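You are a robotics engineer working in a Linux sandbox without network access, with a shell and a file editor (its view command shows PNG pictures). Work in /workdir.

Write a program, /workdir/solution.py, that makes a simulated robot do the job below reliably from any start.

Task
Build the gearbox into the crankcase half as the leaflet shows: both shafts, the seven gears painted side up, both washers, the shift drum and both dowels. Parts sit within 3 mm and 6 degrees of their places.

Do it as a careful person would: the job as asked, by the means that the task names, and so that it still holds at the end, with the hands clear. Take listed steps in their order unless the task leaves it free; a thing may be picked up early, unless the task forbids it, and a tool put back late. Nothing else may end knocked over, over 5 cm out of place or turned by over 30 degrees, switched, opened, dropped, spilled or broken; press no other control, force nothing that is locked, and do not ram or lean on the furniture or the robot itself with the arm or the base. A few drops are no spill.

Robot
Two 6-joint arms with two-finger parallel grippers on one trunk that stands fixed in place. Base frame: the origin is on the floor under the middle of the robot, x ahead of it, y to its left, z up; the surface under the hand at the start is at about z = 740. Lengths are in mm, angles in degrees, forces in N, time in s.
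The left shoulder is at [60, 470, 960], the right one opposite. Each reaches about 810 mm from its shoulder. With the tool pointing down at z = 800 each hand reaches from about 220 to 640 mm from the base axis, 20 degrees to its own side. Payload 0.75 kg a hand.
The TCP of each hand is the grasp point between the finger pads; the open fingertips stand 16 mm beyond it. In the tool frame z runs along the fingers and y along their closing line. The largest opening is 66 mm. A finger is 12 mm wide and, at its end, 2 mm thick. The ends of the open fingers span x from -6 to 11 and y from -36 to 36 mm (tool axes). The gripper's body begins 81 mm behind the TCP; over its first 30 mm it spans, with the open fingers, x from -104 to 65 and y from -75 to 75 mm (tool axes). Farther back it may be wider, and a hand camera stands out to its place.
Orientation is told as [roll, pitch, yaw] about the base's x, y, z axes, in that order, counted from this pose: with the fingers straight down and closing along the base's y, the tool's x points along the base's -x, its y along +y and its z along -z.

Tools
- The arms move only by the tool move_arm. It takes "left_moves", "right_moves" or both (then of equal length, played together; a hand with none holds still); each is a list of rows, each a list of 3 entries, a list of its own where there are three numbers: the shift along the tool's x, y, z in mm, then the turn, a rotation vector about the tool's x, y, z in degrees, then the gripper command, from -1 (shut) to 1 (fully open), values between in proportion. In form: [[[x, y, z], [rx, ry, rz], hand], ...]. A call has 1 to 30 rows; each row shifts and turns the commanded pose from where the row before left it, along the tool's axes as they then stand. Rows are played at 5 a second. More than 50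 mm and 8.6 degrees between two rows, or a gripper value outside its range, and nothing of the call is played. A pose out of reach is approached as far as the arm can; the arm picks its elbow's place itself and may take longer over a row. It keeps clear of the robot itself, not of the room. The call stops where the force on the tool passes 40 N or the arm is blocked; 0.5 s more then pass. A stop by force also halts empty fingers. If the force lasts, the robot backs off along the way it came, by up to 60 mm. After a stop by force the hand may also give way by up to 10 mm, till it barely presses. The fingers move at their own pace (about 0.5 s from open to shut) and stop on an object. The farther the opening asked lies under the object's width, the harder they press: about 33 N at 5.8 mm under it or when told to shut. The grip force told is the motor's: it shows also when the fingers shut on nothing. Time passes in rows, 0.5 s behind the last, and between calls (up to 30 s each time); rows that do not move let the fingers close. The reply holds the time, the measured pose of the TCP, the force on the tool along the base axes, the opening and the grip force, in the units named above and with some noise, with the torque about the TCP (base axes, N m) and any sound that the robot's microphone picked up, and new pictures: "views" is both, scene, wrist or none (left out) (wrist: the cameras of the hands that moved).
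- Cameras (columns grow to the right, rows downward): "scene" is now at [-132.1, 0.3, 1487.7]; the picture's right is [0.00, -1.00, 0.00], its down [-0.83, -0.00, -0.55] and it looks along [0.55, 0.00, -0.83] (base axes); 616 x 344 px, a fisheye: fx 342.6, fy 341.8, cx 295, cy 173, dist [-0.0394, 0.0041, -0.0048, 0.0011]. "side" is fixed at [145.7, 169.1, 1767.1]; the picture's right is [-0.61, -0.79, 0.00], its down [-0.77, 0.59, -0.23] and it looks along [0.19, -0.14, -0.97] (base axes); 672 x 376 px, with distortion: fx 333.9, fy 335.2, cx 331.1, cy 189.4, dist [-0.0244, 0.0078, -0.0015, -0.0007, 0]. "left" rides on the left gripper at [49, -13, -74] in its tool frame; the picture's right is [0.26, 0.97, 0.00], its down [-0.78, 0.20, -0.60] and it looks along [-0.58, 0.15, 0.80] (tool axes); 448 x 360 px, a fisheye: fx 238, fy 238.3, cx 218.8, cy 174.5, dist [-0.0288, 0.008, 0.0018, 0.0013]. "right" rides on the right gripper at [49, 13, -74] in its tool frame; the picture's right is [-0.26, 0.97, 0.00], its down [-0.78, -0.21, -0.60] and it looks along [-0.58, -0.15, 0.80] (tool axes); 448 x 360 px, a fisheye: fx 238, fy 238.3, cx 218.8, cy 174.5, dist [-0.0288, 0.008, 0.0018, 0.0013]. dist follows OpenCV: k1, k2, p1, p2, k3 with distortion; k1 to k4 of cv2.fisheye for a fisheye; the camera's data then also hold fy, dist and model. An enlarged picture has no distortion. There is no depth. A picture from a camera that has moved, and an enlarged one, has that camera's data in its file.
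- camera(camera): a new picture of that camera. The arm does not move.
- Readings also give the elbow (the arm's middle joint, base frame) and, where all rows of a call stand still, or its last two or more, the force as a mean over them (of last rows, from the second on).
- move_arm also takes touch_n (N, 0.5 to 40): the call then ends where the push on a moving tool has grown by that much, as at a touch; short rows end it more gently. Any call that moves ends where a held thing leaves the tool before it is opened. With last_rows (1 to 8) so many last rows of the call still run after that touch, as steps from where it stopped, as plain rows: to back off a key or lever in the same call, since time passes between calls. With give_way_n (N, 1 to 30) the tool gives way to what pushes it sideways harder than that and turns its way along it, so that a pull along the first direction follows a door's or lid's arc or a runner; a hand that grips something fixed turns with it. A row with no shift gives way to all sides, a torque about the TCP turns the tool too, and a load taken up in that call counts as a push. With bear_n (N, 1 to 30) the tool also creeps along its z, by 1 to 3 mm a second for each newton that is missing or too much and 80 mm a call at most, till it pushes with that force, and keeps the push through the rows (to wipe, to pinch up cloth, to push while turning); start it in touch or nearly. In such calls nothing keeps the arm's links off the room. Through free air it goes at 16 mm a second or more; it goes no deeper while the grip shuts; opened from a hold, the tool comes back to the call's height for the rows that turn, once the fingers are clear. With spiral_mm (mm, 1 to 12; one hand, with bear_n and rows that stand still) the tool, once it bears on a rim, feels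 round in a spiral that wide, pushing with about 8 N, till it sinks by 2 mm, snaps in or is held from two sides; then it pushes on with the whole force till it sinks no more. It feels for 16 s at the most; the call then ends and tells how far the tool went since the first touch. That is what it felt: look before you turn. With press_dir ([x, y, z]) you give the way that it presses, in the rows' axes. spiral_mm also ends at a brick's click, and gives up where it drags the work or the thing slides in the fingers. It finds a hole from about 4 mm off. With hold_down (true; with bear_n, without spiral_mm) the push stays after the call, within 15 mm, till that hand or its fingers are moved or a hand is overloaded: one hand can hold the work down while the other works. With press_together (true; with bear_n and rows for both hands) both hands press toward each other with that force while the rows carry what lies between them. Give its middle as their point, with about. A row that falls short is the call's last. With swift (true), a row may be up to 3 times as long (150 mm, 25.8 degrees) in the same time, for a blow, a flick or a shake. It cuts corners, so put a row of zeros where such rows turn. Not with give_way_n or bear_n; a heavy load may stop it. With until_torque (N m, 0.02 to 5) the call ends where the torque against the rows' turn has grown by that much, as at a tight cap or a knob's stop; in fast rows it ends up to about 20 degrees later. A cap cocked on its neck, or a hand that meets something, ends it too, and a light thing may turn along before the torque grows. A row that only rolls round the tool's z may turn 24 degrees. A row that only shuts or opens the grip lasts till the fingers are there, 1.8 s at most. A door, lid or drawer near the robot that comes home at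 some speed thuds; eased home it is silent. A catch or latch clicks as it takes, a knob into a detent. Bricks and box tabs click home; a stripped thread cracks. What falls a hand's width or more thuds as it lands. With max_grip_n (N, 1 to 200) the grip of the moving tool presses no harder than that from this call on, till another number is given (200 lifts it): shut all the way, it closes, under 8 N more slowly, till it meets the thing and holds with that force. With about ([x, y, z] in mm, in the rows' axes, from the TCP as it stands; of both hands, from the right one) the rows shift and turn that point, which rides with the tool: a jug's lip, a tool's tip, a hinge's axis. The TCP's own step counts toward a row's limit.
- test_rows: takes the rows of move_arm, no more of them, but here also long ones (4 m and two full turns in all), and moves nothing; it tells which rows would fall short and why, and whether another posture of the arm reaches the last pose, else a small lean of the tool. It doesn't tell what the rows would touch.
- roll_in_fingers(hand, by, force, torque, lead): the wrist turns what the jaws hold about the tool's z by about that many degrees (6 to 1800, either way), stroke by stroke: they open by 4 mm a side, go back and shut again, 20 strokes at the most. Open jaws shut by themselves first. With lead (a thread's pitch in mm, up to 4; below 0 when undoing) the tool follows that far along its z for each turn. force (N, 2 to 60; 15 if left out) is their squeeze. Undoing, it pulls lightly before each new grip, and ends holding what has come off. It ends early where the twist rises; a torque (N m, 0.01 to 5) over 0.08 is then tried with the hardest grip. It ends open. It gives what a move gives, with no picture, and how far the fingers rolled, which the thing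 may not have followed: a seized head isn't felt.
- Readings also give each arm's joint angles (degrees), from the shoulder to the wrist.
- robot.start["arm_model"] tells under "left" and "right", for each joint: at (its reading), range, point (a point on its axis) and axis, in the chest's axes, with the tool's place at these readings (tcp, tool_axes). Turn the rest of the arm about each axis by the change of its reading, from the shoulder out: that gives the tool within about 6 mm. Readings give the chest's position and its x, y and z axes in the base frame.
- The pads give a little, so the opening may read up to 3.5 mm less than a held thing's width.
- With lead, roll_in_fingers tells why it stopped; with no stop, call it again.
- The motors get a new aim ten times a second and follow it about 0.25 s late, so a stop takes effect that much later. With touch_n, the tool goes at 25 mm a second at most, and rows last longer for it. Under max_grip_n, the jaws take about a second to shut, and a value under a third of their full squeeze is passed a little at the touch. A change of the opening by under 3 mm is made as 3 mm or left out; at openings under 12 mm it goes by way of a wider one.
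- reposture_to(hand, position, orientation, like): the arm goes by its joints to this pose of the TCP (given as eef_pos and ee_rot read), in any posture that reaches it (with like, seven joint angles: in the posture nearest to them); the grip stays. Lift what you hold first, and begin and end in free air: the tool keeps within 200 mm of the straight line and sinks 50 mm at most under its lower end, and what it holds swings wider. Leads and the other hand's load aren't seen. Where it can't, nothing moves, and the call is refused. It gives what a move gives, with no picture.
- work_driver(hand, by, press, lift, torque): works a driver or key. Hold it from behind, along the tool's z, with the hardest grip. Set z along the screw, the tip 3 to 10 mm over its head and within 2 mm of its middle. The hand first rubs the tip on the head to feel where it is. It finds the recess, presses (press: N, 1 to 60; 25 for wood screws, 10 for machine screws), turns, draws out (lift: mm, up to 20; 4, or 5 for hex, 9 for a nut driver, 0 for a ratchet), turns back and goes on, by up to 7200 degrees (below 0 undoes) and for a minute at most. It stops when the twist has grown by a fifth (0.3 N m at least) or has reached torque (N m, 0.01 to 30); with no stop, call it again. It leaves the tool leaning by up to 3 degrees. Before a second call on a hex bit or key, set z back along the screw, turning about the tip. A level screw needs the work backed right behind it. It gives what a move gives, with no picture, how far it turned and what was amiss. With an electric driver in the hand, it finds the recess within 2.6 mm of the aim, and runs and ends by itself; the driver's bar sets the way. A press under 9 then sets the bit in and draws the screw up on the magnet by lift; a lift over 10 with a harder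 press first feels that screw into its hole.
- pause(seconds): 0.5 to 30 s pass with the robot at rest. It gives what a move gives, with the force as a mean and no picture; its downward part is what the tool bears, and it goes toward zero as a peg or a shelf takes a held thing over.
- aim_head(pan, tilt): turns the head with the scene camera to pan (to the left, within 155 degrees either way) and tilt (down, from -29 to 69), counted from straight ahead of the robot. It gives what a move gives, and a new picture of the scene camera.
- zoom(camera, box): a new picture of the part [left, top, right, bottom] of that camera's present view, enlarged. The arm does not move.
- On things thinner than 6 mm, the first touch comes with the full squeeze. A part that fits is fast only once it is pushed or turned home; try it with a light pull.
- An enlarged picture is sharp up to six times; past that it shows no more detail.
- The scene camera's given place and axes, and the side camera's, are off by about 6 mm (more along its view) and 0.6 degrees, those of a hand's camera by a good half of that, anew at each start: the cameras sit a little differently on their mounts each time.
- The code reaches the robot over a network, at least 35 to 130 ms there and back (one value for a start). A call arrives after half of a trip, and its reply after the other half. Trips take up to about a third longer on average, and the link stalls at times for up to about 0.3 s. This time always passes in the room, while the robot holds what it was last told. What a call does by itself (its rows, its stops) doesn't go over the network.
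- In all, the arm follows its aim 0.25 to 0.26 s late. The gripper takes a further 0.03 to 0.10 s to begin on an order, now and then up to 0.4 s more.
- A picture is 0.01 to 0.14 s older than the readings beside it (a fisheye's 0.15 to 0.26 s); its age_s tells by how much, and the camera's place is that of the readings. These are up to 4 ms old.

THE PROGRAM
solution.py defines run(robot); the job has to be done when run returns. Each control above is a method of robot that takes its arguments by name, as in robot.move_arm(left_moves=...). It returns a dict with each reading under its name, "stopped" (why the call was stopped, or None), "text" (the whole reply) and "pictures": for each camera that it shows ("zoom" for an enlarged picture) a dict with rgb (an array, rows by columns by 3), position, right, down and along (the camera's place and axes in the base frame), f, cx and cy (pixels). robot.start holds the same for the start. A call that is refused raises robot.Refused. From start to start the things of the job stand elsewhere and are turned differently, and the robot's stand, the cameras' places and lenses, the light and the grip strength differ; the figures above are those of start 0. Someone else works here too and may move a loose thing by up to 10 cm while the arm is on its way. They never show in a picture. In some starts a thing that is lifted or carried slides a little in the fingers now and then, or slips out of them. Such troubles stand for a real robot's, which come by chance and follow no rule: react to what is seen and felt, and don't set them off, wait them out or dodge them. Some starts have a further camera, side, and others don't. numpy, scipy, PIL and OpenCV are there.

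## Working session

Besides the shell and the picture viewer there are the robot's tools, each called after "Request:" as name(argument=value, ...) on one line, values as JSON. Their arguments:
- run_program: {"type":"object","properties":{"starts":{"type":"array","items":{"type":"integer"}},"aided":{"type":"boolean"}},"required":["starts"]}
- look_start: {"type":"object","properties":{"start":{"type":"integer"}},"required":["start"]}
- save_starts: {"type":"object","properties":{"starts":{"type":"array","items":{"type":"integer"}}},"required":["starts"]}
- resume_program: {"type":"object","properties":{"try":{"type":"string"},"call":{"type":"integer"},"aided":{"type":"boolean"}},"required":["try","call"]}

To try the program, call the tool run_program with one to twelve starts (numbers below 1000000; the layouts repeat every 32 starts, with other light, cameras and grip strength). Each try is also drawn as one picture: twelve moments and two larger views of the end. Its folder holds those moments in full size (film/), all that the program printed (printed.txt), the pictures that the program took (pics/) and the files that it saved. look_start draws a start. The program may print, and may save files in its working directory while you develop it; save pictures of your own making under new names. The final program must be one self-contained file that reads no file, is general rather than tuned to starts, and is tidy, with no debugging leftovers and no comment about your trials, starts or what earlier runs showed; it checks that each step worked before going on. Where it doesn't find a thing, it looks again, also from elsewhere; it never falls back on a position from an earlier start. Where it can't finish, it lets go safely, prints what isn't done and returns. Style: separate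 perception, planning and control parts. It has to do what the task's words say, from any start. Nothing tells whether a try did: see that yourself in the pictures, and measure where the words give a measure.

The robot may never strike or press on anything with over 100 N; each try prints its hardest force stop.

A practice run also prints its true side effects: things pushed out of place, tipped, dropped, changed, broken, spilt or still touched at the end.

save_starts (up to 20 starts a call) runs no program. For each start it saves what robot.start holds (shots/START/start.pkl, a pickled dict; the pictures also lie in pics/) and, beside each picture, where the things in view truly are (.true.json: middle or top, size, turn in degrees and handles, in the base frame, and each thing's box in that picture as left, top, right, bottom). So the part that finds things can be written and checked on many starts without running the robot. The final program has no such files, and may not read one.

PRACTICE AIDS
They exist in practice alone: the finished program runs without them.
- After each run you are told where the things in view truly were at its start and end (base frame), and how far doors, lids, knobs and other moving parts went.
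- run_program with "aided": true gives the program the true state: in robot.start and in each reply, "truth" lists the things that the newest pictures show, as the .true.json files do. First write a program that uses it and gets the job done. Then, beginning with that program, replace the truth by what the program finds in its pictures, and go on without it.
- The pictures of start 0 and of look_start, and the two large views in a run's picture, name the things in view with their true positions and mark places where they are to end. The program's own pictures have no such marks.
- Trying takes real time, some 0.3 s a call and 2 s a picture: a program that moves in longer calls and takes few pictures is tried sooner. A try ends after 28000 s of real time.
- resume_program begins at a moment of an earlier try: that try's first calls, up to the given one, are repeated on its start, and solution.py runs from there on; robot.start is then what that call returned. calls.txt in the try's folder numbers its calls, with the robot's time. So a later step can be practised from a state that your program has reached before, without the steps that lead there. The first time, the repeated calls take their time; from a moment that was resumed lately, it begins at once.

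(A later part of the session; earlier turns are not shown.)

```bash
cd /workdir; cat dev/t.sh; grep -v "move \|look \|sighting" runs/022_start4/trace.txt | sed -n 1,150p | cut -c1-210
```

```text
#!/bin/bash
# t.sh run start [lo hi]
awk -v lo=${3:-0} -v hi=${4:-99999} '$1+0>=lo && $1+0<=hi' /workdir/runs/$1_start$2/trace.txt | grep -v "  move" | grep -v " look " | cut -c1-${W:-190}
   8 case 501 508 [471.05 -59.29   0.  ]
   8 leaflet 0.8709677419354839 [180.51  37.64 740.  ] [ 0.99  0.11 -0.  ]
  14 found countershaft [  35.  -238.8  744. ] [0. 0. 1.]
  14 found main shaft [  85.  -188.8  744. ] [0. 0. 1.]
  14 found red gear [ 74.97 250.37 740.11] [0. 0. 1.]
  14 found yellow gear [-22.61 246.66 740.1 ] [0. 0. 1.]
  14 found green gear [-12.35 176.16 740.13] [0.01 0.   1.  ]
  14 found blue gear [-93.56 245.45 740.08] [0. 0. 1.]
  14 found white gear [-122.9    39.52  740.05] [ 0. -0.  1.]
  14 found orange gear [-180.36  255.81  740.03] [ 0. -0.  1.]
  14 found purple gear [-186.76   62.12  740.13] [ 0.01 -0.    1.  ]
  14 found shift drum [ -70.42 -132.98  769.21] [ 0.02 -1.   -0.02]
  14 found countershaft's washer [-143.14  -76.15  740.05] [ 0. -0.  1.]
  14 found main shaft's washer [-156.08 -275.69  740.05] [ 0. -0.  1.]
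  14 found left dowel [-67.55 180.11 740.03] [0.01 0.   1.  ]
  50 comb [101.02 -53.09 754.74] 483 97
  54 comb [-16.28 225.67 752.  ] 362 67
  58 comb [ 110.38 -239.23  757.28] 278 65
  62 found right dowel [  92.34 -271.87  740.  ] [0. 0. 1.]
  62 TUMBLE main shaft 90 (np.float64(4.7), array([ 189., -205.,  752.]))
  65 measure main shaft 52 82 75 82 0.86 [  83.61 -188.72  743.21] [ 0.01 -0.    1.  ] moved [-1.39  0.08 -0.79]
  65   TRUE main shaft [([85.0, -188.8, 803.0], 0)]
  69 at part -0.4 [-0.23  0.29  0.4 ] [-9.6 -8.7  3.7]
  70 gripped 16.0 [-0.65  0.2   0.29] [-6.5 -4.8  4.1]
  76 replanned 2.1 [ 0.25 -0.14 -0.5   0.    0.01  0.  ]
  86 comb [ 147.   -210.    756.15] 353 225
  92 inspected main shaft [ 190.39 -202.59  750.76] 0.48 [ 177.45 -196.97  754.18] [ 0.87 -0.49  0.05]
  92   TRUE main shaft [([190.0, -201.8, 749.0], 92)]
  95 inspected main shaft [ 168.02 -190.31  763.57] 0.36 [ 166.13 -189.99  751.  ] [ 0.87 -0.49 -0.03]
  95   TRUE main shaft [([190.0, -201.8, 749.0], 92)]
  95 comb [ 229.14 -260.    752.  ] 20 14
 101 inspected main shaft [ 190.84 -203.79  752.73] 0.66 [ 189.23 -202.12  751.24] [-0.87  0.48 -0.03]
 101   TRUE main shaft [([190.0, -201.8, 749.0], 92)]
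 101 plan main shaft right 2.4 2.4 lean 43 48 47 0.0 
 104 measure main shaft 63 65 65 67 0.0 [ 240.61 -229.97  752.92] [-0.87  0.48 -0.03] moved [-0.2   0.75  0.15]
 104   TRUE main shaft [([190.0, -201.8, 749.0], 92)]
 106 TROUBLE main shaft it is not where it was seen
 106 comb [ 157.   -210.    756.02] 337 225
 112 inspected main shaft [ 190.6  -202.41  750.81] 0.52 [ 189.24 -202.65  751.79] [-0.88  0.48 -0.01]
 112   TRUE main shaft [([190.0, -201.8, 749.0], 92)]
 112 plan main shaft right 2.3 2.4 lean 42 48 47 0.0 
 115 measure main shaft 61 64 68 68 0.0 [ 245.34 -233.67  749.4 ] [-0.87  0.49 -0.03] moved [ 4.27 -2.84 -2.82]
 115   TRUE main shaft [([190.0, -201.8, 749.0], 92)]
 117 TROUBLE main shaft it is not where it was seen
 117 comb [ 157.   -210.    756.02] 337 225
 123 inspected main shaft [ 189.9  -203.39  751.16] 0.39 [ 191.75 -204.84  754.43] [ 0.9  -0.43 -0.12]
 123   TRUE main shaft [([190.0, -201.8, 749.0], 92)]
 126 inspected main shaft [ 165.27 -195.41  763.3 ] 0.49 [ 178.61 -200.94  761.22] [ 0.9  -0.36 -0.24]
 126   TRUE main shaft [([190.0, -201.8, 749.0], 92)]
 129 inspected main shaft [ 205.66 -212.13  751.43] 0.59 [ 189.68 -202.67  751.43] [-0.88  0.48 -0.02]
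 129   TRUE main shaft [([190.0, -201.8, 749.0], 92)]
 129 plan main shaft right 2.4 2.4 lean 43 48 47 0.0 
 132 measure main shaft 60 64 66 67 0.0 [ 240.9  -230.4   752.33] [-0.87  0.49 -0.03] moved [-0.46  0.7  -0.25]
 132   TRUE main shaft [([190.0, -201.8, 749.0], 92)]
 134 TROUBLE main shaft it is not where it was seen
 134 comb [ 157.   -210.    756.02] 335 225
 140 inspected main shaft [ 190.51 -203.04  750.75] 0.19 [ 187.01 -201.55  754.26] [ 0.87 -0.49  0.05]
 140   TRUE main shaft [([190.0, -201.8, 749.0], 92)]
 143 inspected main shaft [ 168.02 -190.89  763.2 ] 0.47 [ 180.62 -197.35  751.31] [ 0.88 -0.47 -0.02]
 143   TRUE main shaft [([190.0, -201.8, 749.0], 92)]
 146 inspected main shaft [ 206.07 -211.78  751.5 ] 0.63 [ 189.74 -202.63  751.43] [-0.88  0.48 -0.02]
 146   TRUE main shaft [([190.0, -201.8, 749.0], 92)]
 146 plan main shaft right 2.4 2.4 lean 43 48 47 0.0 
 149 measure main shaft 62 62 67 68 0.0 [ 245.28 -233.47  749.64] [-0.87  0.48 -0.03] moved [ 3.87 -2.39 -2.94]
 149   TRUE main shaft [([190.0, -201.8, 749.0], 92)]
 151 TROUBLE main shaft it is not where it was seen
 151 comb [ 157.   -210.    756.02] 337 225
 157 inspected main shaft [ 190.47 -202.84  750.92] 0.1 [ 190.08 -202.44  752.24] [ 0.88 -0.48  0.01]
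 157   TRUE main shaft [([190.0, -201.8, 749.0], 92)]
 160 inspected main shaft [ 166.66 -193.46  763.87] 0.48 [ 177.59 -201.29  761.27] [ 0.91 -0.34 -0.24]
 160   TRUE main shaft [([190.0, -201.8, 749.0], 92)]
 163 inspected main shaft [ 206.49 -211.5   750.94] 0.51 [ 191.4  -205.57  756.16] [ 0.9  -0.41 -0.15]
 163   TRUE main shaft [([190.0, -201.8, 749.0], 92)]
 163 plan main shaft right 1.0 0.9 lean 13 19 47 0.0 ('via', array([-119.,   81.,  752.]))
 166 measure main shaft 79 168 77 171 0.49 [ 133.07 -173.02  765.94] [ 0.87 -0.45 -0.21] moved [-5.19  8.55  0.8 ]
 166   TRUE main shaft [([190.0, -201.8, 749.0], 92)]
 176 at part -2.1 [0.76 0.24 2.06] [17.3  6.6 -3.1]
 177 gripped 16.0 [0.86 0.14 1.96] [ 5.4  1.8 -0.1]
 179 replanned 0.9 [ 0.17 -0.33 -1.93  0.22  0.    0.02]
 190 plan main shaft left 2.3 2.6 lean 40 50 62 0.0 
 196 measure main shaft 81 171 84 164 0.54 [-118.01   92.49  747.74] [-0.01  1.    0.02] moved [ 0.99 11.49 -4.26]
 196   TRUE main shaft [([-118.0, 151.2, 749.0], 92)]
 206 at part -0.8 [ 0.69 -1.02  0.77] [-3.2  2.8  3.9]
 207 gripped 16.0 [ 0.08 -0.51  0.56] [-5.   2.9  3.9]
 211 held main shaft 101 149 shift [-0.34  0.54 -0.44] turn [ 0.06 -0.67 -0.07] w 16.0
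 211 replanned 2.5 [ 0.87 -1.41  0.02  0.48  0.52  0.  ]
 221 over mouth [-0.82  1.06 -4.68]
 224 entered 1.2 [ -0.33  -0.06 -10.8 ] [-2.2  0.8  2. ]
 229 down 0.3 [-0.31 -0.58 -0.32] [ 2.3 -4.4  1.5]
 234 seated main shaft 66 135 0.16 [ 0.24  0.6  -1.13] [ 0. -0.  1.]
 234 RESULT main shaft tumble True
 234   END main shaft [([0.0, 0.2, 823.0], 180)]
 234 TUMBLE countershaft 90 (np.float64(5.0), array([ 178.  , -205.  ,  751.89]))
 240 measure countershaft 69 97 89 97 0.88 [  35.53 -239.5   743.61] [-0. -0.  1.] moved [ 0.53 -0.7  -0.39]
 240   TRUE countershaft [([35.0, -238.8, 795.0], 0)]
 246 at part -0.7 [-0.   -0.36  0.7 ] [-7.8 -1.1  4.2]
 247 gripped 16.0 [-0.51 -0.28  0.86] [-7.8 -0.3  4.9]
 254 replanned 2.1 [ 0.74 -0.43 -0.5  -0.01 -0.02  0.  ]
 264 comb [ 137.   -210.    756.59] 379 225
 270 inspected countershaft [ 179.19 -202.96  754.16] 0.59 [ 179.15 -202.65  752.52] [ 0.88 -0.48  0.  ]
 270   TRUE countershaft [([179.0, -201.8, 751.0], 93)]
 270 comb [ 220.33 -154.76  773.38] 35 21
 276 inspected countershaft [ 179.6  -203.44  751.08] 0.6 [ 179.19 -202.73  752.84] [ 0.88 -0.48  0.01]
 276   TRUE countershaft [([179.0, -201.8, 751.0], 93)]
 276 comb [ 218.25 -311.25  753.62] 10 8
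 279   TRUE countershaft [([179.0, -201.8, 751.0], 93)]
 282 inspected countershaft [ 193.17 -210.28  751.4 ] 0.59 [ 179.23 -203.26  753.76] [-0.88  0.47  0.04]
 282   TRUE countershaft [([179.0, -201.8, 751.0], 93)]
 282 comb [  92. -270.  752.] 2 2
 285   TRUE countershaft [([179.0, -201.8, 751.0], 93)]
 292   TRUE countershaft [([179.0, -201.8, 751.0], 93)]
 297 inspected countershaft [ -31.26 -339.22  781.57] 0.34 [ -22.59 -352.91  773.79] [ 0.14  0.95 -0.27]
 297   TRUE countershaft [([179.0, -201.8, 751.0], 93)]
 297 comb [101.75 -52.32 754.69] 436 99
 300 comb [-16.28 225.67 752.  ] 293 67
 304 comb [ -47.73 -178.18  758.18] 211 55
 307 comb [ 208.48 -361.48  755.85] 157 27
 310 plan countershaft right 0.5 0.3 lean 19 18 45 0.0 ('via', array([-166.5 ,  110.83,  751.89]))
 314 measure countershaft 105 173 114 175 0.58 [ 135.92 -178.7   743.34] [ 0.87 -0.49  0.1 ] moved [ 1.45 -0.49 -9.01]
 314   TRUE countershaft [([179.0, -201.8, 751.0], 93)]
 323 at part 0.7 [-0.3  -1.56 -0.74] [ 8.4  4.7 -2.5]
 324 gripped 16.0 [-0.1  -1.56 -0.84] [12.6  6.7 -0.4]
 327 replanned 0.3 [-0.31 -0.54  0.89  0.14 -0.08  0.  ]
 339 plan countershaft left 1.4 4.5 lean 34 56 45 0.0 
 345 measure countershaft 92 178 103 174 0.47 [-166.77  112.32  748.21] [ 0.49  0.87 -0.  ] moved [-0.27  1.49 -3.68]
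 345   TRUE countershaft [([-142.0, 155.2, 751.0], 93)]
 352 at part 0.7 [ 1.28 -0.27 -0.73] [-5.9  5.2  2.7]
 353 gripped 16.0 [ 0.77 -0.06 -0.54] [-7.4  5.8  5. ]
 357 held countershaft 43 89 shift [-0.59  0.59 -0.4 ] turn [ 0.18 -1.53 -0.26] w 16.0
 357 replanned 4.4 [-0.88 -0.85 -0.86  1.41 -0.31  0.  ]
 361 over mouth [ 0.54  0.11 -3.64]
 364 entered 6.8 [ -1.22   1.35 -16.39] [ 6.2 -4.   5.7]
 365 STOPPED stopped in row 1 (left hand): it sank and bears again, or is held from two sides; the commanded pose is now the measured one
 365 felt [ -0.22 -31.56 824.71] ['time_s: 856.1', 'the left tool went since the first touch: [-0.9, 0.9, -10.1]', 'stopped in row 1 (left hand): it sank and bears again, or is held from two sides; the commande
 367 anchored [ -0.22 -31.56 824.71]
 373 down 6.4 [-0.64  2.32 -6.37] [-4.7 -0.7 11.3]
 379 seated countershaft 21 45 0.12 [-0.79 -0.02 -0.98] [0. 0. 1.]
 379 RESULT countershaft tumble True
 379   END countershaft [([-1.0, -27.8, 826.0], 167)]
 379 plan red gear left 0.0 0.0 lean 0 0 8 0.0 ('via', array([-141.,  125.,  740.]))
 382 measure red gear 75 84 170 188 0.8 [ 76.25 251.04 739.05] [ 0.01 -0.    1.  ] moved [ 1.28  0.67 -1.06]
 382   TRUE red gear [([75.0, 250.2, 748.0], 0)]
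 388 at part -0.5 [-0.35  0.18  0.55] [-5.3  2.6  2.8]
 389 gripped 54.5 [-0.42  0.58  0.75] [-14.7   9.4   3.6]
 391 replanned 0.0 [ 0.75 -0.13 -0.77  0.08  0.43  0.  ]
 400 plan red gear right 0.2 0.3 lean 14 14 8 0.0 
 406 measure red gear 72 84 158 188 0.78 [-139.64  125.3   739.32] [0. 0. 1.] moved [ 1.36  0.3  -0.68]
 406   TRUE red gear [([-140.0, 125.2, 748.0], 0)]
 411 at part 0.2 [-0.19 -0.23 -0.2 ] [-3.2 -6.3  2.9]
 412 gripped 54.5 [-0.49 -0.43  0.  ] [-3.1 -5.1  5.7]
```

```bash
cd /workdir && cat dev/fits.py; python3 dev/fits.py shaft 022_start4:86:360; ls -la view/fits.png
```

```text
import sys; sys.path.insert(0,'/workdir/dev')
from off import *
# usage: fits.py pattern run[:lo:hi] ...
pat=sys.argv[1]; ims=[];labs=[]
for spec in sys.argv[2:]:
    run,*rg=spec.split(':'); lo,hi=(int(rg[0]),int(rg[1])) if rg else (0,10**9)
    log,notes=load('/workdir/runs/'+run)
    for n in notes:
        if n[1]=='fit' and lo<=n[0]<=hi and re.search(pat,n[2]):
            p=picture(log,n[0]); im=p['rgb'].copy()
            s=320/max(im.shape[:2]); im=cv2.resize(im,None,fx=s,fy=s,interpolation=cv2.INTER_AREA)
            im=np.clip(im*(170/max(np.percentile(im.mean(2),97),90)),0,255).astype(np.uint8)
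            for x,y in n[-1]: cv2.circle(im,(int(round((x+.5)*s-.5)),int(round((y+.5)*s-.5))),1,(255,0,255),-1)
            ims.append(im); labs.append(f'{run[9:]}:{n[0]} {n[2]}')
montage(ims[:24],6 if len(ims)>12 else 4,'fits.png',labs[:24]); print(len(ims))
29
-rw-r--r-- 1 agent agent 3713568 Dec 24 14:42 view/fits.png
```

```bash
cd /workdir && W=170 dev/t.sh 022 25 | grep -v sighting | grep -n "green" | head -60 | cut -d: -f2-
```

```text
  14 found green gear [-147.39  -40.51  740.15] [ 0.01 -0.    1.  ]
 598 plan green gear right 0.8 0.3 lean 7 7 8 0.0 
 601 measure green gear 80 85 152 178 0.79 [-147.56  -40.82  740.3 ] [ 0. -0.  1.] moved [-0.17 -0.31  0.14]
 601   TRUE green gear [([-147.0, -40.8, 748.0], 0)]
 612 TROUBLE green gear it left the fingers
 618 inspected green gear [-45.54 -30.96 791.21] 0.58 [-44.25 -33.89 793.12] [ 0.41  0.05 -0.91]
 618   TRUE green gear [([-45.0, -33.8, 792.0], 155)]
 624 inspected green gear [ 36.46 -78.58 789.5 ] 0.37 [ 35.35 -78.09 789.91] [ 0.24  0.03 -0.97]
 624   TRUE green gear [([-45.0, -33.8, 792.0], 155)]
 630 inspected green gear [-47.25 -35.87 794.9 ] 0.6 [-44.32 -33.63 793.11] [ 0.44  0.03 -0.9 ]
 630   TRUE green gear [([-45.0, -33.8, 792.0], 155)]
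 633   TRUE green gear [([-45.0, -33.8, 792.0], 155)]
 636 inspected green gear [ 36.98 -79.54 790.62] 0.36 [ 36.13 -78.49 789.45] [ 0.17  0.08 -0.98]
 636   TRUE green gear [([-45.0, -33.8, 792.0], 155)]
 648 inspected green gear [ -29.92 -360.39  771.45] 0.39 [ -23.06 -368.35  772.69] [-0.82 -0.01 -0.58]
 648   TRUE green gear [([-45.0, -33.8, 792.0], 155)]
 651 inspected green gear [116.47 -37.32 756.11] 0.22 [128.53 -44.37 760.33] [-0.63 -0.03 -0.78]
 651   TRUE green gear [([-45.0, -33.8, 792.0], 155)]
 654 inspected green gear [  24.49 -322.89  803.53] 0.18 [  24.79 -329.01  806.33] [-0.34  0.51 -0.79]
 654   TRUE green gear [([-45.0, -33.8, 792.0], 155)]
 657 inspected green gear [153.24 110.91 796.76] 0.41 [156.62 109.62 785.63] [ 0.52  0.03 -0.85]
 657   TRUE green gear [([-45.0, -33.8, 792.0], 155)]
 671 plan green gear right 0.5 0.2 lean 14 12 8 0.0 ('via', array([-152., -130.,  755.]))
 674 measure green gear 49 69 43 67 0.52 [-47.69 -33.77 799.7 ] [ 0.5  -0.13 -0.86] moved [-0.1   0.12 -0.15]
 674   TRUE green gear [([-45.0, -33.8, 792.0], 155)]
 696 plan green gear right 2.7 2.1 lean 48 42 8 0.0 ('via', array([-148.25, -136.5 ,  761.  ]))
 699 measure green gear 37 37 37 37 0.57 [-153.82 -131.71  755.53] [ 0. -0. -1.] moved [-1.82 -1.71  0.53]
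 699   TRUE green gear [([-153.0, -131.8, 749.0], 172)]
 721 plan green gear right 2.0 2.7 lean 42 48 8 0.0 ('via', array([-152., -130.,  740.]))
 725 measure green gear 42 64 19 64 0.38 [-153.77 -140.    761.04] [-0.5   0.87  0.01] moved [-5.52 -3.51  0.04]
 725   TRUE green gear [([-157.0, -132.8, 761.0], 90)]
 727 TROUBLE green gear it is not where it was seen
 733 inspected green gear [-156.13 -131.86  761.12] 0.33 [-144.13 -130.16  761.09] [ 0.5  -0.87  0.01]
 733   TRUE green gear [([-157.0, -132.8, 761.0], 90)]
 745 inspected green gear [-151.29 -139.71  762.22] 0.33 [-157.67 -132.76  761.  ] [-0.5   0.87 -0.  ]
 745   TRUE green gear [([-157.0, -132.8, 761.0], 90)]
 757 inspected green gear [ -27.39 -358.95  771.35] 0.43 [ -23.5  -370.5   772.75] [-0.82 -0.01 -0.57]
 757   TRUE green gear [([-157.0, -132.8, 761.0], 90)]
 760 inspected green gear [116.46 -37.5  756.12] 0.26 [132.84 -37.55 768.23] [-0.97  0.05 -0.25]
 760   TRUE green gear [([-157.0, -132.8, 761.0], 90)]
 763 inspected green gear [ -30.56 -388.23  772.83] 0.43 [ -22.96 -381.18  772.94] [-0.83  0.01 -0.55]
 763   TRUE green gear [([-157.0, -132.8, 761.0], 90)]
 766 inspected green gear [  24.39 -323.04  803.55] 0.3 [  29.97 -310.52  774.36] [ 0.   -0.99 -0.11]
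 766   TRUE green gear [([-157.0, -132.8, 761.0], 90)]
 793 inspected green gear [-159.51 -133.96  761.09] 0.26 [-158.42 -131.48  761.54] [-0.52  0.85  0.08]
 793   TRUE green gear [([-157.0, -132.8, 761.0], 90)]
 814 plan green gear right 0.2 0.6 lean 15 18 8 0.0 ('via', array([-152. ,  -92.5,  761. ]))
 820 measure green gear 44 67 44 69 0.64 [ -20.13 -377.52  781.83] [-0.87 -0.   -0.49] moved [-3.43  3.71  4.76]
 820   TRUE green gear [([-157.0, -132.8, 761.0], 90)]
 830 TROUBLE green gear the fingers did not close on it
 845 inspected green gear [ -10.44 -386.82  766.67] 0.35 [ -17.36 -376.75  772.14] [-0.78  0.07 -0.62]
 845   TRUE green gear [([-157.0, -132.8, 761.0], 90)]
 857 inspected green gear [ -29.88 -364.42  771.42] 0.38 [ -23.63 -380.59  772.86] [-0.83  0.   -0.56]
 857   TRUE green gear [([-157.0, -132.8, 761.0], 90)]
 860 inspected green gear [113.03 -76.33 757.72] 0.32 [127.62 -76.41 763.12] [-0.83  0.04 -0.56]
 860   TRUE green gear [([-157.0, -132.8, 761.0], 90)]
 863 inspected green gear [  24.52 -322.81  803.54] 0.01 [  30.67 -334.18  797.51] [-0. -0. -1.]
 863   TRUE green gear [([-157.0, -132.8, 761.0], 90)]
 897 inspected green gear [ 39.06 -77.82 789.11] 0.38 [ 36.2  -79.72 789.58] [ 0.12  0.16 -0.98]
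 897   TRUE green gear [([-157.0, -132.8, 761.0], 90)]
```

View /workdir/view/fits.png

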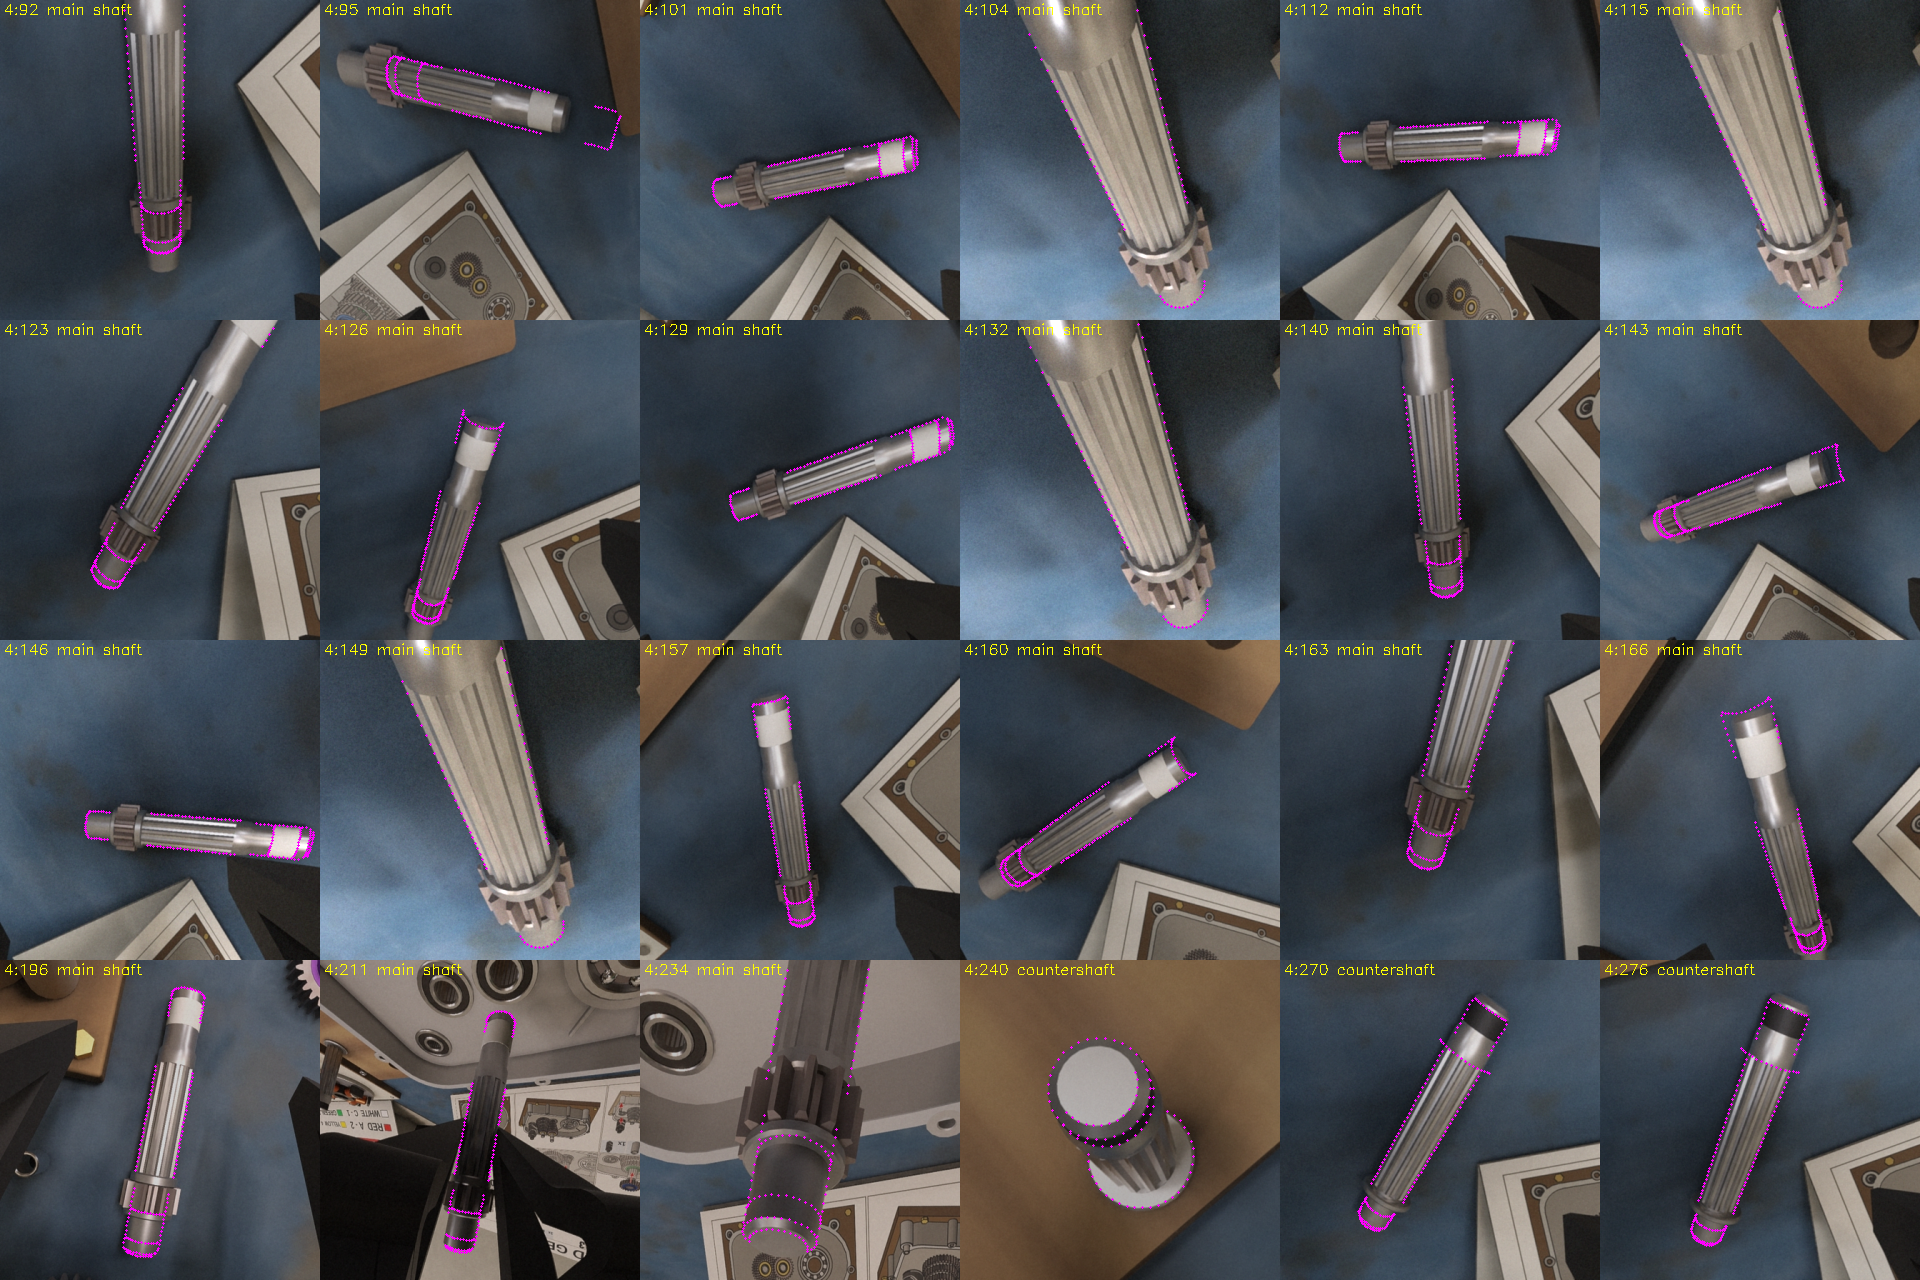

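```bash
cd /workdir && python3 dev/fits.py "green" 022_start25:612:830 && python3 -c "
import cv2; im=cv2.imread('/workdir/view/fits.png'); cv2.imwrite('/workdir/view/fits.png',cv2.resize(im,None,fx=0.8,fy=0.8,interpolation=cv2.INTER_AREA))"; W=200 dev/t.sh 022 25 671 727 | grep -v sighting
```

```text
19
 671 plan green gear right 0.5 0.2 lean 14 12 8 0.0 ('via', array([-152., -130.,  755.]))
 674 measure green gear 49 69 43 67 0.52 [-47.69 -33.77 799.7 ] [ 0.5  -0.13 -0.86] moved [-0.1   0.12 -0.15]
 674   TRUE green gear [([-45.0, -33.8, 792.0], 155)]
 685 at part 0.0 [ 0.19  0.71 -0.03] [ -9.4 -10.2   2.3]
 686 gripped 42.2 [-0.1  -0.12  0.07] [-4.  -5.2  2.2]
 687 replanned 0.2 [ 0.11  0.09 -0.14 -0.34  0.4   0.  ]
 696 plan green gear right 2.7 2.1 lean 48 42 8 0.0 ('via', array([-148.25, -136.5 ,  761.  ]))
 699 measure green gear 37 37 37 37 0.57 [-153.82 -131.71  755.53] [ 0. -0. -1.] moved [-1.82 -1.71  0.53]
 699   TRUE green gear [([-153.0, -131.8, 749.0], 172)]
 707 at part 0.6 [ 0.45  0.09 -0.57] [1.4 1.6 3.1]
 708 gripped 41.4 [ 0.45  0.1  -0.37] [0.6 1.7 4.2]
 710 replanned 2.0 [ 1.12 -1.93  0.3   0.06  0.03 -0.  ]
 721 plan green gear right 2.0 2.7 lean 42 48 8 0.0 ('via', array([-152., -130.,  740.]))
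 725 measure green gear 42 64 19 64 0.38 [-153.77 -140.    761.04] [-0.5   0.87  0.01] moved [-5.52 -3.51  0.04]
 725   TRUE green gear [([-157.0, -132.8, 761.0], 90)]
 727 TROUBLE green gear it is not where it was seen
 727 comb [-133.   -160.    753.91] 402 225
```

View /workdir/view/fits.png

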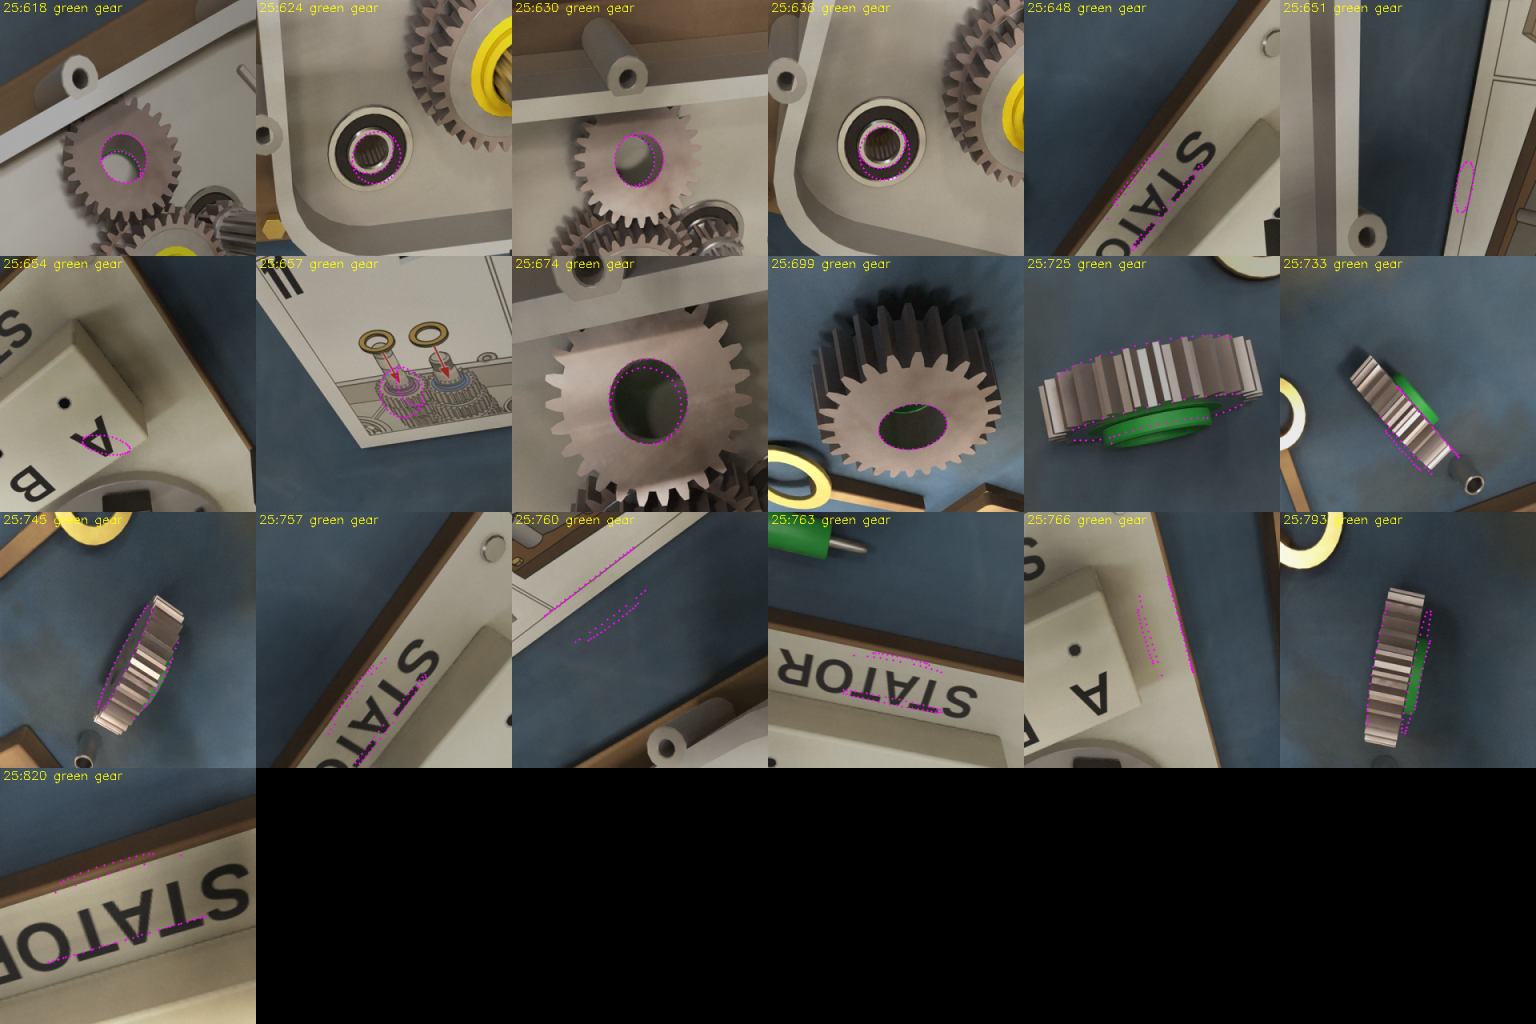

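```bash
cd /workdir && W=175 dev/t.sh 022 14 | grep -v "sighting\|at part\|gripped\|replanned\|over mouth\|entered\| down \| held " | sed 's/np.float64//; s/array//' | awk '$1>=130' | cut -c1-165 | head -190
```

```text
 138 comb [-133.    130.    754.96] 426 225
 144 inspected countershaft [-142.76  171.79  752.93] 0.57 [-143.46  171.98  753.21] [ 0.48 -0.88  0.02]
 144   TRUE countershaft [([-142.0, 171.2, 751.0], 93)]
 147 inspected countershaft [-73.03 177.65 797.09] 0.37 [-68.22 176.96 800.66] [-0.42 -0.37  0.83]
 147   TRUE countershaft [([-142.0, 171.2, 751.0], 93)]
 147 comb [-124.33   70.    767.11] 37 15
 153 inspected countershaft [-63.04 166.18 796.69] 0.4 [-64.61 171.73 799.73] [-0.29 -0.49  0.82]
 153   TRUE countershaft [([-142.0, 171.2, 751.0], 93)]
 153 comb [-196.64  202.73  752.  ] 20 11
 159 inspected countershaft [-85.75 189.78 793.5 ] 0.0 [-85.75 189.78 793.5 ] [-0.62 -0.12  0.78]
 159   TRUE countershaft [([-142.0, 171.2, 751.0], 93)]
 162 inspected countershaft [-141.61  157.66  770.48] 0.69 [-141.79  170.93  751.24] [ 0.5  -0.86 -0.04]
 162   TRUE countershaft [([-142.0, 171.2, 751.0], 93)]
 162 plan countershaft right 3.4 3.1 lean 37 56 45 0.0 
 165 measure countershaft 109 115 107 119 0.65 [-167.87  212.69  755.53] [ 0.52 -0.85 -0.11] moved [-0.44 -2.28  2.35]
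 165   TRUE countershaft [([-142.0, 171.2, 751.0], 93)]
 167 TROUBLE countershaft it cannot be taken as planned
 167 plan countershaft left 0.1 0.1 lean 6 0 45 0.0 ('via', ([-181.  ,  185.  ,  751.89]))
 173 measure countershaft 120 177 116 180 0.44 [-166.97  214.87  752.57] [ 0.51 -0.86 -0.07] moved [ 0.89  2.18 -2.96]
 173   TRUE countershaft [([-142.0, 171.2, 751.0], 93)]
 193 plan countershaft left 1.4 4.2 lean 34 56 76 0.0 
 196 measure countershaft 91 181 106 181 0.53 [-183.5   186.71  748.82] [1.   0.   0.01] moved [-2.5   1.71 -3.07]
 196   TRUE countershaft [([-130.0, 185.2, 751.0], 93)]
 230 seated countershaft 46 57 0.19 [-0.15  0.03  0.58] [-0.    0.01  1.  ]
 230 RESULT countershaft tumble True
 230   END countershaft [([0.0, -38.8, 817.0], 0)]
 230 plan red gear left 2.3 3.3 lean 44 44 8 0.0 
 233 measure red gear 47 81 55 82 0.7 [119.9  220.44 739.82] [ 0. -0.  1.] moved [ 1.57  1.63 -0.33]
 233   TRUE red gear [([119.0, 219.2, 748.0], 0)]
 239 DROP way ('way', 0.6321762885981876) [ 63.63  59.48 857.17]
 241 TROUBLE holding it left the fingers
 244 TROUBLE red gear it left the fingers
 244 comb [ 27.   40.  787.8] 456 225
 250 inspected red gear [ 62.98  56.17 809.81] 0.7 [ 63.3   56.91 809.8 ] [ 0. -0.  1.]
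 250   TRUE red gear [([64.0, 56.2, 810.0], 0)]
 250 plan red gear right 0.2 0.3 lean 7 7 8 0.0 
 256 measure red gear 73 85 172 188 0.69 [ 63.34  56.11 801.26] [0.01 0.   1.  ] moved [ 0.07 -0.83 -1.04]
 256   TRUE red gear [([64.0, 56.2, 810.0], 0)]
 293 seated red gear 40 40 0.43 [-0.52  0.01  0.58] [-0. -0.  1.]
 293 RESULT red gear ('way', 0.6321762885981876) True
 293   END red gear [([0.0, -38.8, 793.0], 0)]
 293 plan yellow gear left 0.0 0.1 lean 0 0 8 0.0 ('via', ([-119.,  170.,  740.]))
 299 measure yellow gear 78 84 173 183 0.79 [ 33.09 244.51 739.39] [ 0.01 -0.    1.  ] moved [ 0.47  2.07 -0.78]
 299   TRUE yellow gear [([33.0, 242.2, 748.0], 0)]
 316 plan yellow gear right 0.2 0.1 lean 0 0 8 0.0 
 322 measure yellow gear 75 84 172 183 0.83 [-120.14  170.66  739.2 ] [0. 0. 1.] moved [-1.14  0.66 -0.8 ]
 322   TRUE yellow gear [([-120.0, 170.2, 748.0], 0)]
 356 seated yellow gear 93 109 0.44 [-0.51  0.22  0.06] [-0.01 -0.    1.  ]
 356 RESULT yellow gear None True
 356   END yellow gear [([0.0, -38.8, 808.0], 0)]
 356 plan green gear right 0.4 0.4 lean 20 20 8 0.0 
 359 measure green gear 77 85 138 178 0.77 [-113.15  235.34  739.66] [0. 0. 1.] moved [-0.12  0.13 -0.47]
 359   TRUE green gear [([-113.0, 235.2, 748.0], 0)]
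 392 seated green gear 96 104 0.49 [-0.08  0.27  0.88] [-0.  0.  1.]
 392 RESULT green gear None True
 392   END green gear [([0.0, -38.8, 823.0], 0)]
 392 plan blue gear right 0.3 0.3 lean 7 7 8 0.0 
 395 measure blue gear 1 84 5 127 0.0 [-171.34  119.35  740.24] [ 0.01 -0.    1.  ] moved [  3.88 -13.87   0.11]
 395   TRUE blue gear [([-153.0, 90.2, 748.0], 0)]
 397 TROUBLE blue gear it is not where it was seen
 397 comb [-133.    130.    754.96] 353 225
 403 inspected blue gear [-153.81   90.74  747.5 ] 0.84 [-153.68   90.68  747.8 ] [0.   0.02 1.  ]
 403   TRUE blue gear [([-153.0, 90.2, 748.0], 0)]
 403 plan blue gear right 0.2 0.3 lean 1 0 8 0.0 
 406 measure blue gear 72 84 114 127 0.81 [-153.39   90.55  739.43] [0.   0.01 1.  ] moved [ 0.31 -0.01 -0.87]
 406   TRUE blue gear [([-153.0, 90.2, 748.0], 0)]
 415 DROP hover ('hover',) [  1.14 -35.39 906.87]
 417 TROUBLE holding it left the fingers
 420 TROUBLE blue gear it left the fingers
 423 inspected blue gear [  0.   -38.8  837.45] 0.77 [ -1.2  -38.84 836.59] [-0.  0.  1.]
 423   TRUE blue gear [([0.0, -38.8, 838.0], 0)]
 423 found seated blue gear
 423 RESULT blue gear ('hover',) True
 423   END blue gear [([0.0, -38.8, 838.0], 0)]
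 423 TUMBLE white gear 90 ((4.7), ([-163. ,  170. ,  753.5]))
 429 measure white gear 67 78 87 102 0.7 [-44.38 199.45 739.96] [0. 0. 1.] moved [ 0.81  0.5  -0.07]
 429   TRUE white gear [([-45.0, 199.2, 748.0], 0)]
 451 TUMBLE white gear 180 ((28.7), ([  2. , 215. , 747.5]))
 458 measure white gear 37 46 43 46 0.5 [-168.27  161.43  754.87] [0.5  0.86 0.  ] moved [-1.52 -2.08  1.37]
 458   TRUE white gear [([-164.0, 168.2, 754.0], 90)]
 485 comb [-33.   200.   755.15] 426 225
 492 inspected white gear [  1.88 213.66 747.53] 0.56 [  1.22 213.7  747.52] [ 0.  0. -1.]
 492   TRUE white gear [([1.0, 213.2, 747.0], 180)]
 492 comb [-104.25  239.58  752.  ] 34 24
 498 inspected white gear [-24.86 100.92 795.19] 0.22 [-26.58  87.63 795.27] [-0.55  0.72 -0.42]
 498   TRUE white gear [([1.0, 213.2, 747.0], 180)]
 498 comb [ 64.5 127.5 761.5] 8 4
 501 comb [ 77.   126.67 758.33] 6 3
 516 inspected white gear [  1.41 213.02 747.56] 0.55 [  2.55 213.53 747.56] [ 0.01  0.   -1.  ]
 516   TRUE white gear [([1.0, 213.2, 747.0], 180)]
 516 comb [  71.15 -108.83  755.25] 496 94
 522 comb [-183.    -54.29  752.  ] 367 77
 525 comb [ 85.21  87.86 759.12] 275 56
 528 comb [-203.  110.  752.] 218 51
 531 comb [-133.   -320.    754.72] 2918 225
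 534 comb [-133.    -90.    758.31] 2519 225
 537 comb [-133.  210.  752.] 2125 225
 540   TRUE white gear [([1.0, 213.2, 747.0], 180)]
 540 comb [ 47.    60.   781.71] 1670 225
 543 comb [  57.   -210.    762.95] 1201 225
 546 comb [190.85 231.69 752.  ] 726 130
 552 comb [ 42.76 -63.31 782.09] 584 118
 558 comb [  71.08 -369.81  797.33] 430 103
 561 plan white gear left 2.5 1.8 lean 48 42 8 0.0 ('via', ([-46.5 , 233.75, 753.5 ]))
 567 measure white gear 39 40 37 40 0.57 [  1.46 213.51 755.37] [ 0. -0. -1.] moved [ 0.25 -0.18  0.35]
 567   TRUE white gear [([1.0, 213.2, 747.0], 180)]
 582 plan white gear left 2.1 2.5 lean 42 48 8 0.0 ('via', ([  2., 185., 740.]))
 586 measure white gear 39 59 31 60 0.51 [-51.62 233.91 754.18] [-0.86 -0.5   0.04] moved [-5.12  0.16  0.68]
 586   TRUE white gear [([-58.0, 231.2, 754.0], 90)]
 605 plan white gear right 1.2 1.5 lean 20 20 8 0.0 
 611 measure white gear 74 80 69 103 0.63 [  2.11 181.23 740.76] [-0. -0.  1.] moved [ 0.11 -3.77  0.76]
 611   TRUE white gear [([3.0, 180.2, 748.0], 0)]
 643 seated white gear 16 24 0.1 [-0.24 -0.19  1.42] [-0.01 -0.01  1.  ]
 643 RESULT white gear tumble True
 643   END white gear [([0.0, 0.2, 808.0], 0)]
 643 plan orange gear right 0.1 0.3 lean 0 0 8 0.0 
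 646 measure orange gear 78 85 112 127 0.8 [-137.88  -16.82  739.54] [ 0. -0.  1.] moved [ 0.29  0.44 -0.53]
 646   TRUE orange gear [([-138.0, -16.8, 748.0], 0)]
 680 seated orange gear 54 60 0.34 [-0.24  0.64  0.04] [-0.  0.  1.]
 680 RESULT orange gear None True
 680   END orange gear [([0.0, 0.2, 823.0], 0)]
 680 TUMBLE purple gear 90 ((5.5), ([-42. , 185. , 760.5]))
 683 measure purple gear 72 84 121 129 0.83 [-152.03  -88.49  738.92] [ 0.01 -0.01  1.  ] moved [-0.35  0.22 -1.22]
 683   TRUE purple gear [([-151.0, -88.8, 748.0], 0)]
 706 TUMBLE purple gear 180 ((8.1), ([-130. ,  215. ,  747.5]))
 712 measure purple gear 54 66 43 66 0.7 [-36.64 182.98 761.14] [-1.    0.04  0.04] moved [-2.14 -2.02  0.64]
 712   TRUE purple gear [([-43.0, 183.2, 760.0], 90)]
 730 comb [-133.    180.    752.59] 382 225
 736 inspected purple gear [-132.15  212.05  747.51] 0.71 [-131.91  211.53  747.55] [ 0. -0. -1.]
 736   TRUE purple gear [([-133.0, 212.2, 747.0], 180)]
 736 plan purple gear left 2.4 1.8 lean 48 42 8 0.0 ('via', ([-79.5 , 188.75, 760.5 ]))
 739 measure purple gear 37 40 37 40 0.59 [-133.14  211.72  754.97] [ 0. -0. -1.] moved [-1.19  0.17 -0.08]
 739   TRUE purple gear [([-133.0, 212.2, 747.0], 180)]
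 755 plan purple gear left 3.5 2.1 lean 48 42 8 0.0 ('via', ([  2., 185., 740.]))
 758 measure purple gear 50 62 82 115 0.69 [-79.99 181.2  760.26] [-0.87 -0.5   0.01] moved [-0.49 -7.55 -0.24]
 758   TRUE purple gear [([-86.0, 177.2, 760.0], 90)]
 780 plan purple gear right 1.0 0.5 lean 20 20 8 0.0 
 786 measure purple gear 71 85 101 129 0.74 [  2.18 182.66 739.73] [-0.  0.  1.] moved [ 0.18 -2.34 -0.27]
 786   TRUE purple gear [([3.0, 182.2, 748.0], 0)]
 818 seated purple gear 61 69 0.42 [-0.58 -0.17  0.02] [-0. -0.  1.]
 818 RESULT purple gear tumble True
 818   END purple gear [([0.0, 0.2, 838.0], 0)]
 818 plan countershaft's washer right 0.3 1.0 lean 2 0 1 0.0 
 821 measure countershaft's washer 86 86 63 87 0.9 [ -85.77 -305.25  740.35] [ 0.02 -0.04  1.  ] moved [ 0.11 -0.05 -0.23]
 821   TRUE countershaft's washer [([-151.0, -161.8, 741.0], 0), ([-86.0, -304.8, 741.0], 0)]
 838 TROUBLE holding it left the fingers
 841 TROUBLE countershaft's washer it left the fingers
 841 comb [ -33.  -130.   771.6] 494 225
 844 comb [  15.26 -208.12  768.25] 169 69
 847 comb [ 23.95 -52.2  778.95] 95 59
 853 inspected countershaft's washer [ 133.99 -105.39  741.61] 0.81 [ 133.83 -104.4   741.46] [0.03 0.01 1.  ]
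 853   TRUE countershaft's washer [([-151.0, -161.8, 741.0], 0), ([133.0, -104.8, 741.0], 0)]
 853 plan countershaft's washer right 1.1 1.0 lean 0 0 1 0.0 
 856 measure countershaft's washer 86 86 65 86 0.9 [-151.52 -160.83  739.99] [ 0. -0.  1.] moved [-0.9   1.07 -0.06]
 856   TRUE countershaft's washer [([-151.0, -161.8, 741.0], 0), ([133.0, -104.8, 741.0], 0)]
 890 seated countershaft's washer 40 52 0.61 [-0.62 -0.25  1.19] [-0.    0.01  1.  ]
 890 RESULT countershaft's washer None True
 890   END countershaft's washer [([0.0, -38.8, 846.0], 0), ([133.0, -104.8, 741.0], 0)]
 890 plan main shaft's washer right 2.4 1.0 lean 5 7 1 0.0 
 893 measure main shaft's washer 85 85 71 86 0.9 [ 132.46 -104.98  739.62] [0.03 0.01 1.  ] moved [-1.34 -0.57 -0.84]
 893   TRUE main shaft's washer [([0.0, -38.8, 846.0], 0), ([133.0, -104.8, 741.0], 0)]
 908 TROUBLE holding it left the fingers
 911 TROUBLE main shaft's washer it left the fingers
 911 comb [ 37.  -50.  783.5] 455 225
 917 inspected main shaft's washer [124.41 -80.93 741.01] 0.77 [123.66 -80.03 741.77] [0.05 0.02 1.  ]
 917   TRUE main shaft's washer [([0.0, -38.8, 846.0], 0), ([124.0, -80.8, 741.0], 180)]
 917 plan main shaft's washer right 3.9 1.0 lean 4 7 1 0.0 
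 920 measure main shaft's washer 86 87 70 87 0.9 [123.   -80.77 740.42] [-0.02  0.02  1.  ] moved [-0.61 -0.72 -0.35]
 920   TRUE main shaft's washer [([0.0, -38.8, 846.0], 0), ([124.0, -80.8, 741.0], 180)]
 922 TROUBLE main shaft's washer it cannot be taken as planned
 922 plan main shaft's washer right 1.3 1.0 lean 2 0 1 0.0 
 925 measure main shaft's washer 86 86 69 86 0.9 [123.26 -80.45 740.41] [-0.02  0.02  1.  ] moved [ 0.26  0.32 -0.01]
 925   TRUE main shaft's washer [([0.0, -38.8, 846.0], 0), ([124.0, -80.8, 741.0], 180)]
 958 seated main shaft's washer 35 35 0.43 [-0.35 -0.13  1.06] [-0.01 -0.    1.  ]
 958 RESULT main shaft's washer None True
 958   END main shaft's washer [([0.0, -38.8, 846.0], 0), ([0.0, -0.8, 846.0], 180)]
 958 TUMBLE shift drum 90 ((3.8), ([-119. ,  170. ,  757.5]))
 961 measure shift drum 83 175 137 268 0.44 [ -12.58 -156.14  743.81] [-0.    0.33  0.94] moved [-0.73 -0.62  1.53]
 961   TRUE shift drum [([-13.0, -139.8, 786.0], 19)]
 978 comb [-133.    130.    754.96] 466 225
 984 inspected shift drum [-116.95  171.53  758.3 ] 0.45 [-117.24  171.8   758.29] [-0.87 -0.5  -0.03]
 984   TRUE shift drum [([-116.0, 172.2, 757.0], 90)]
 984 plan shift drum left 0.1 0.1 lean 2 0 57 0.0 ('via', ([ -7.5, 185. , 757.5]))
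 990 measure shift drum 104 154 148 207 0.66 [-77.31 195.43 757.92] [-0.86 -0.5  -0.  ] moved [ 0.52  0.93 -1.7 ]
 990   TRUE shift drum [([-116.0, 172.2, 757.0], 90)]
1009 plan shift drum right 2.2 2.3 lean 42 48 57 0.0 
1015 measure shift drum 73 156 180 259 0.58 [ -8.43 185.29 758.14] [-1.  0. -0.] moved [-0.93  0.29  0.64]
1015   TRUE shift drum [([-54.0, 185.2, 757.0], 90)]
1056 seated shift drum 174 203 0.33 [ 0.47 -0.19  1.07] [-0. -0.  1.]
1056 RESULT shift drum tumble True
```

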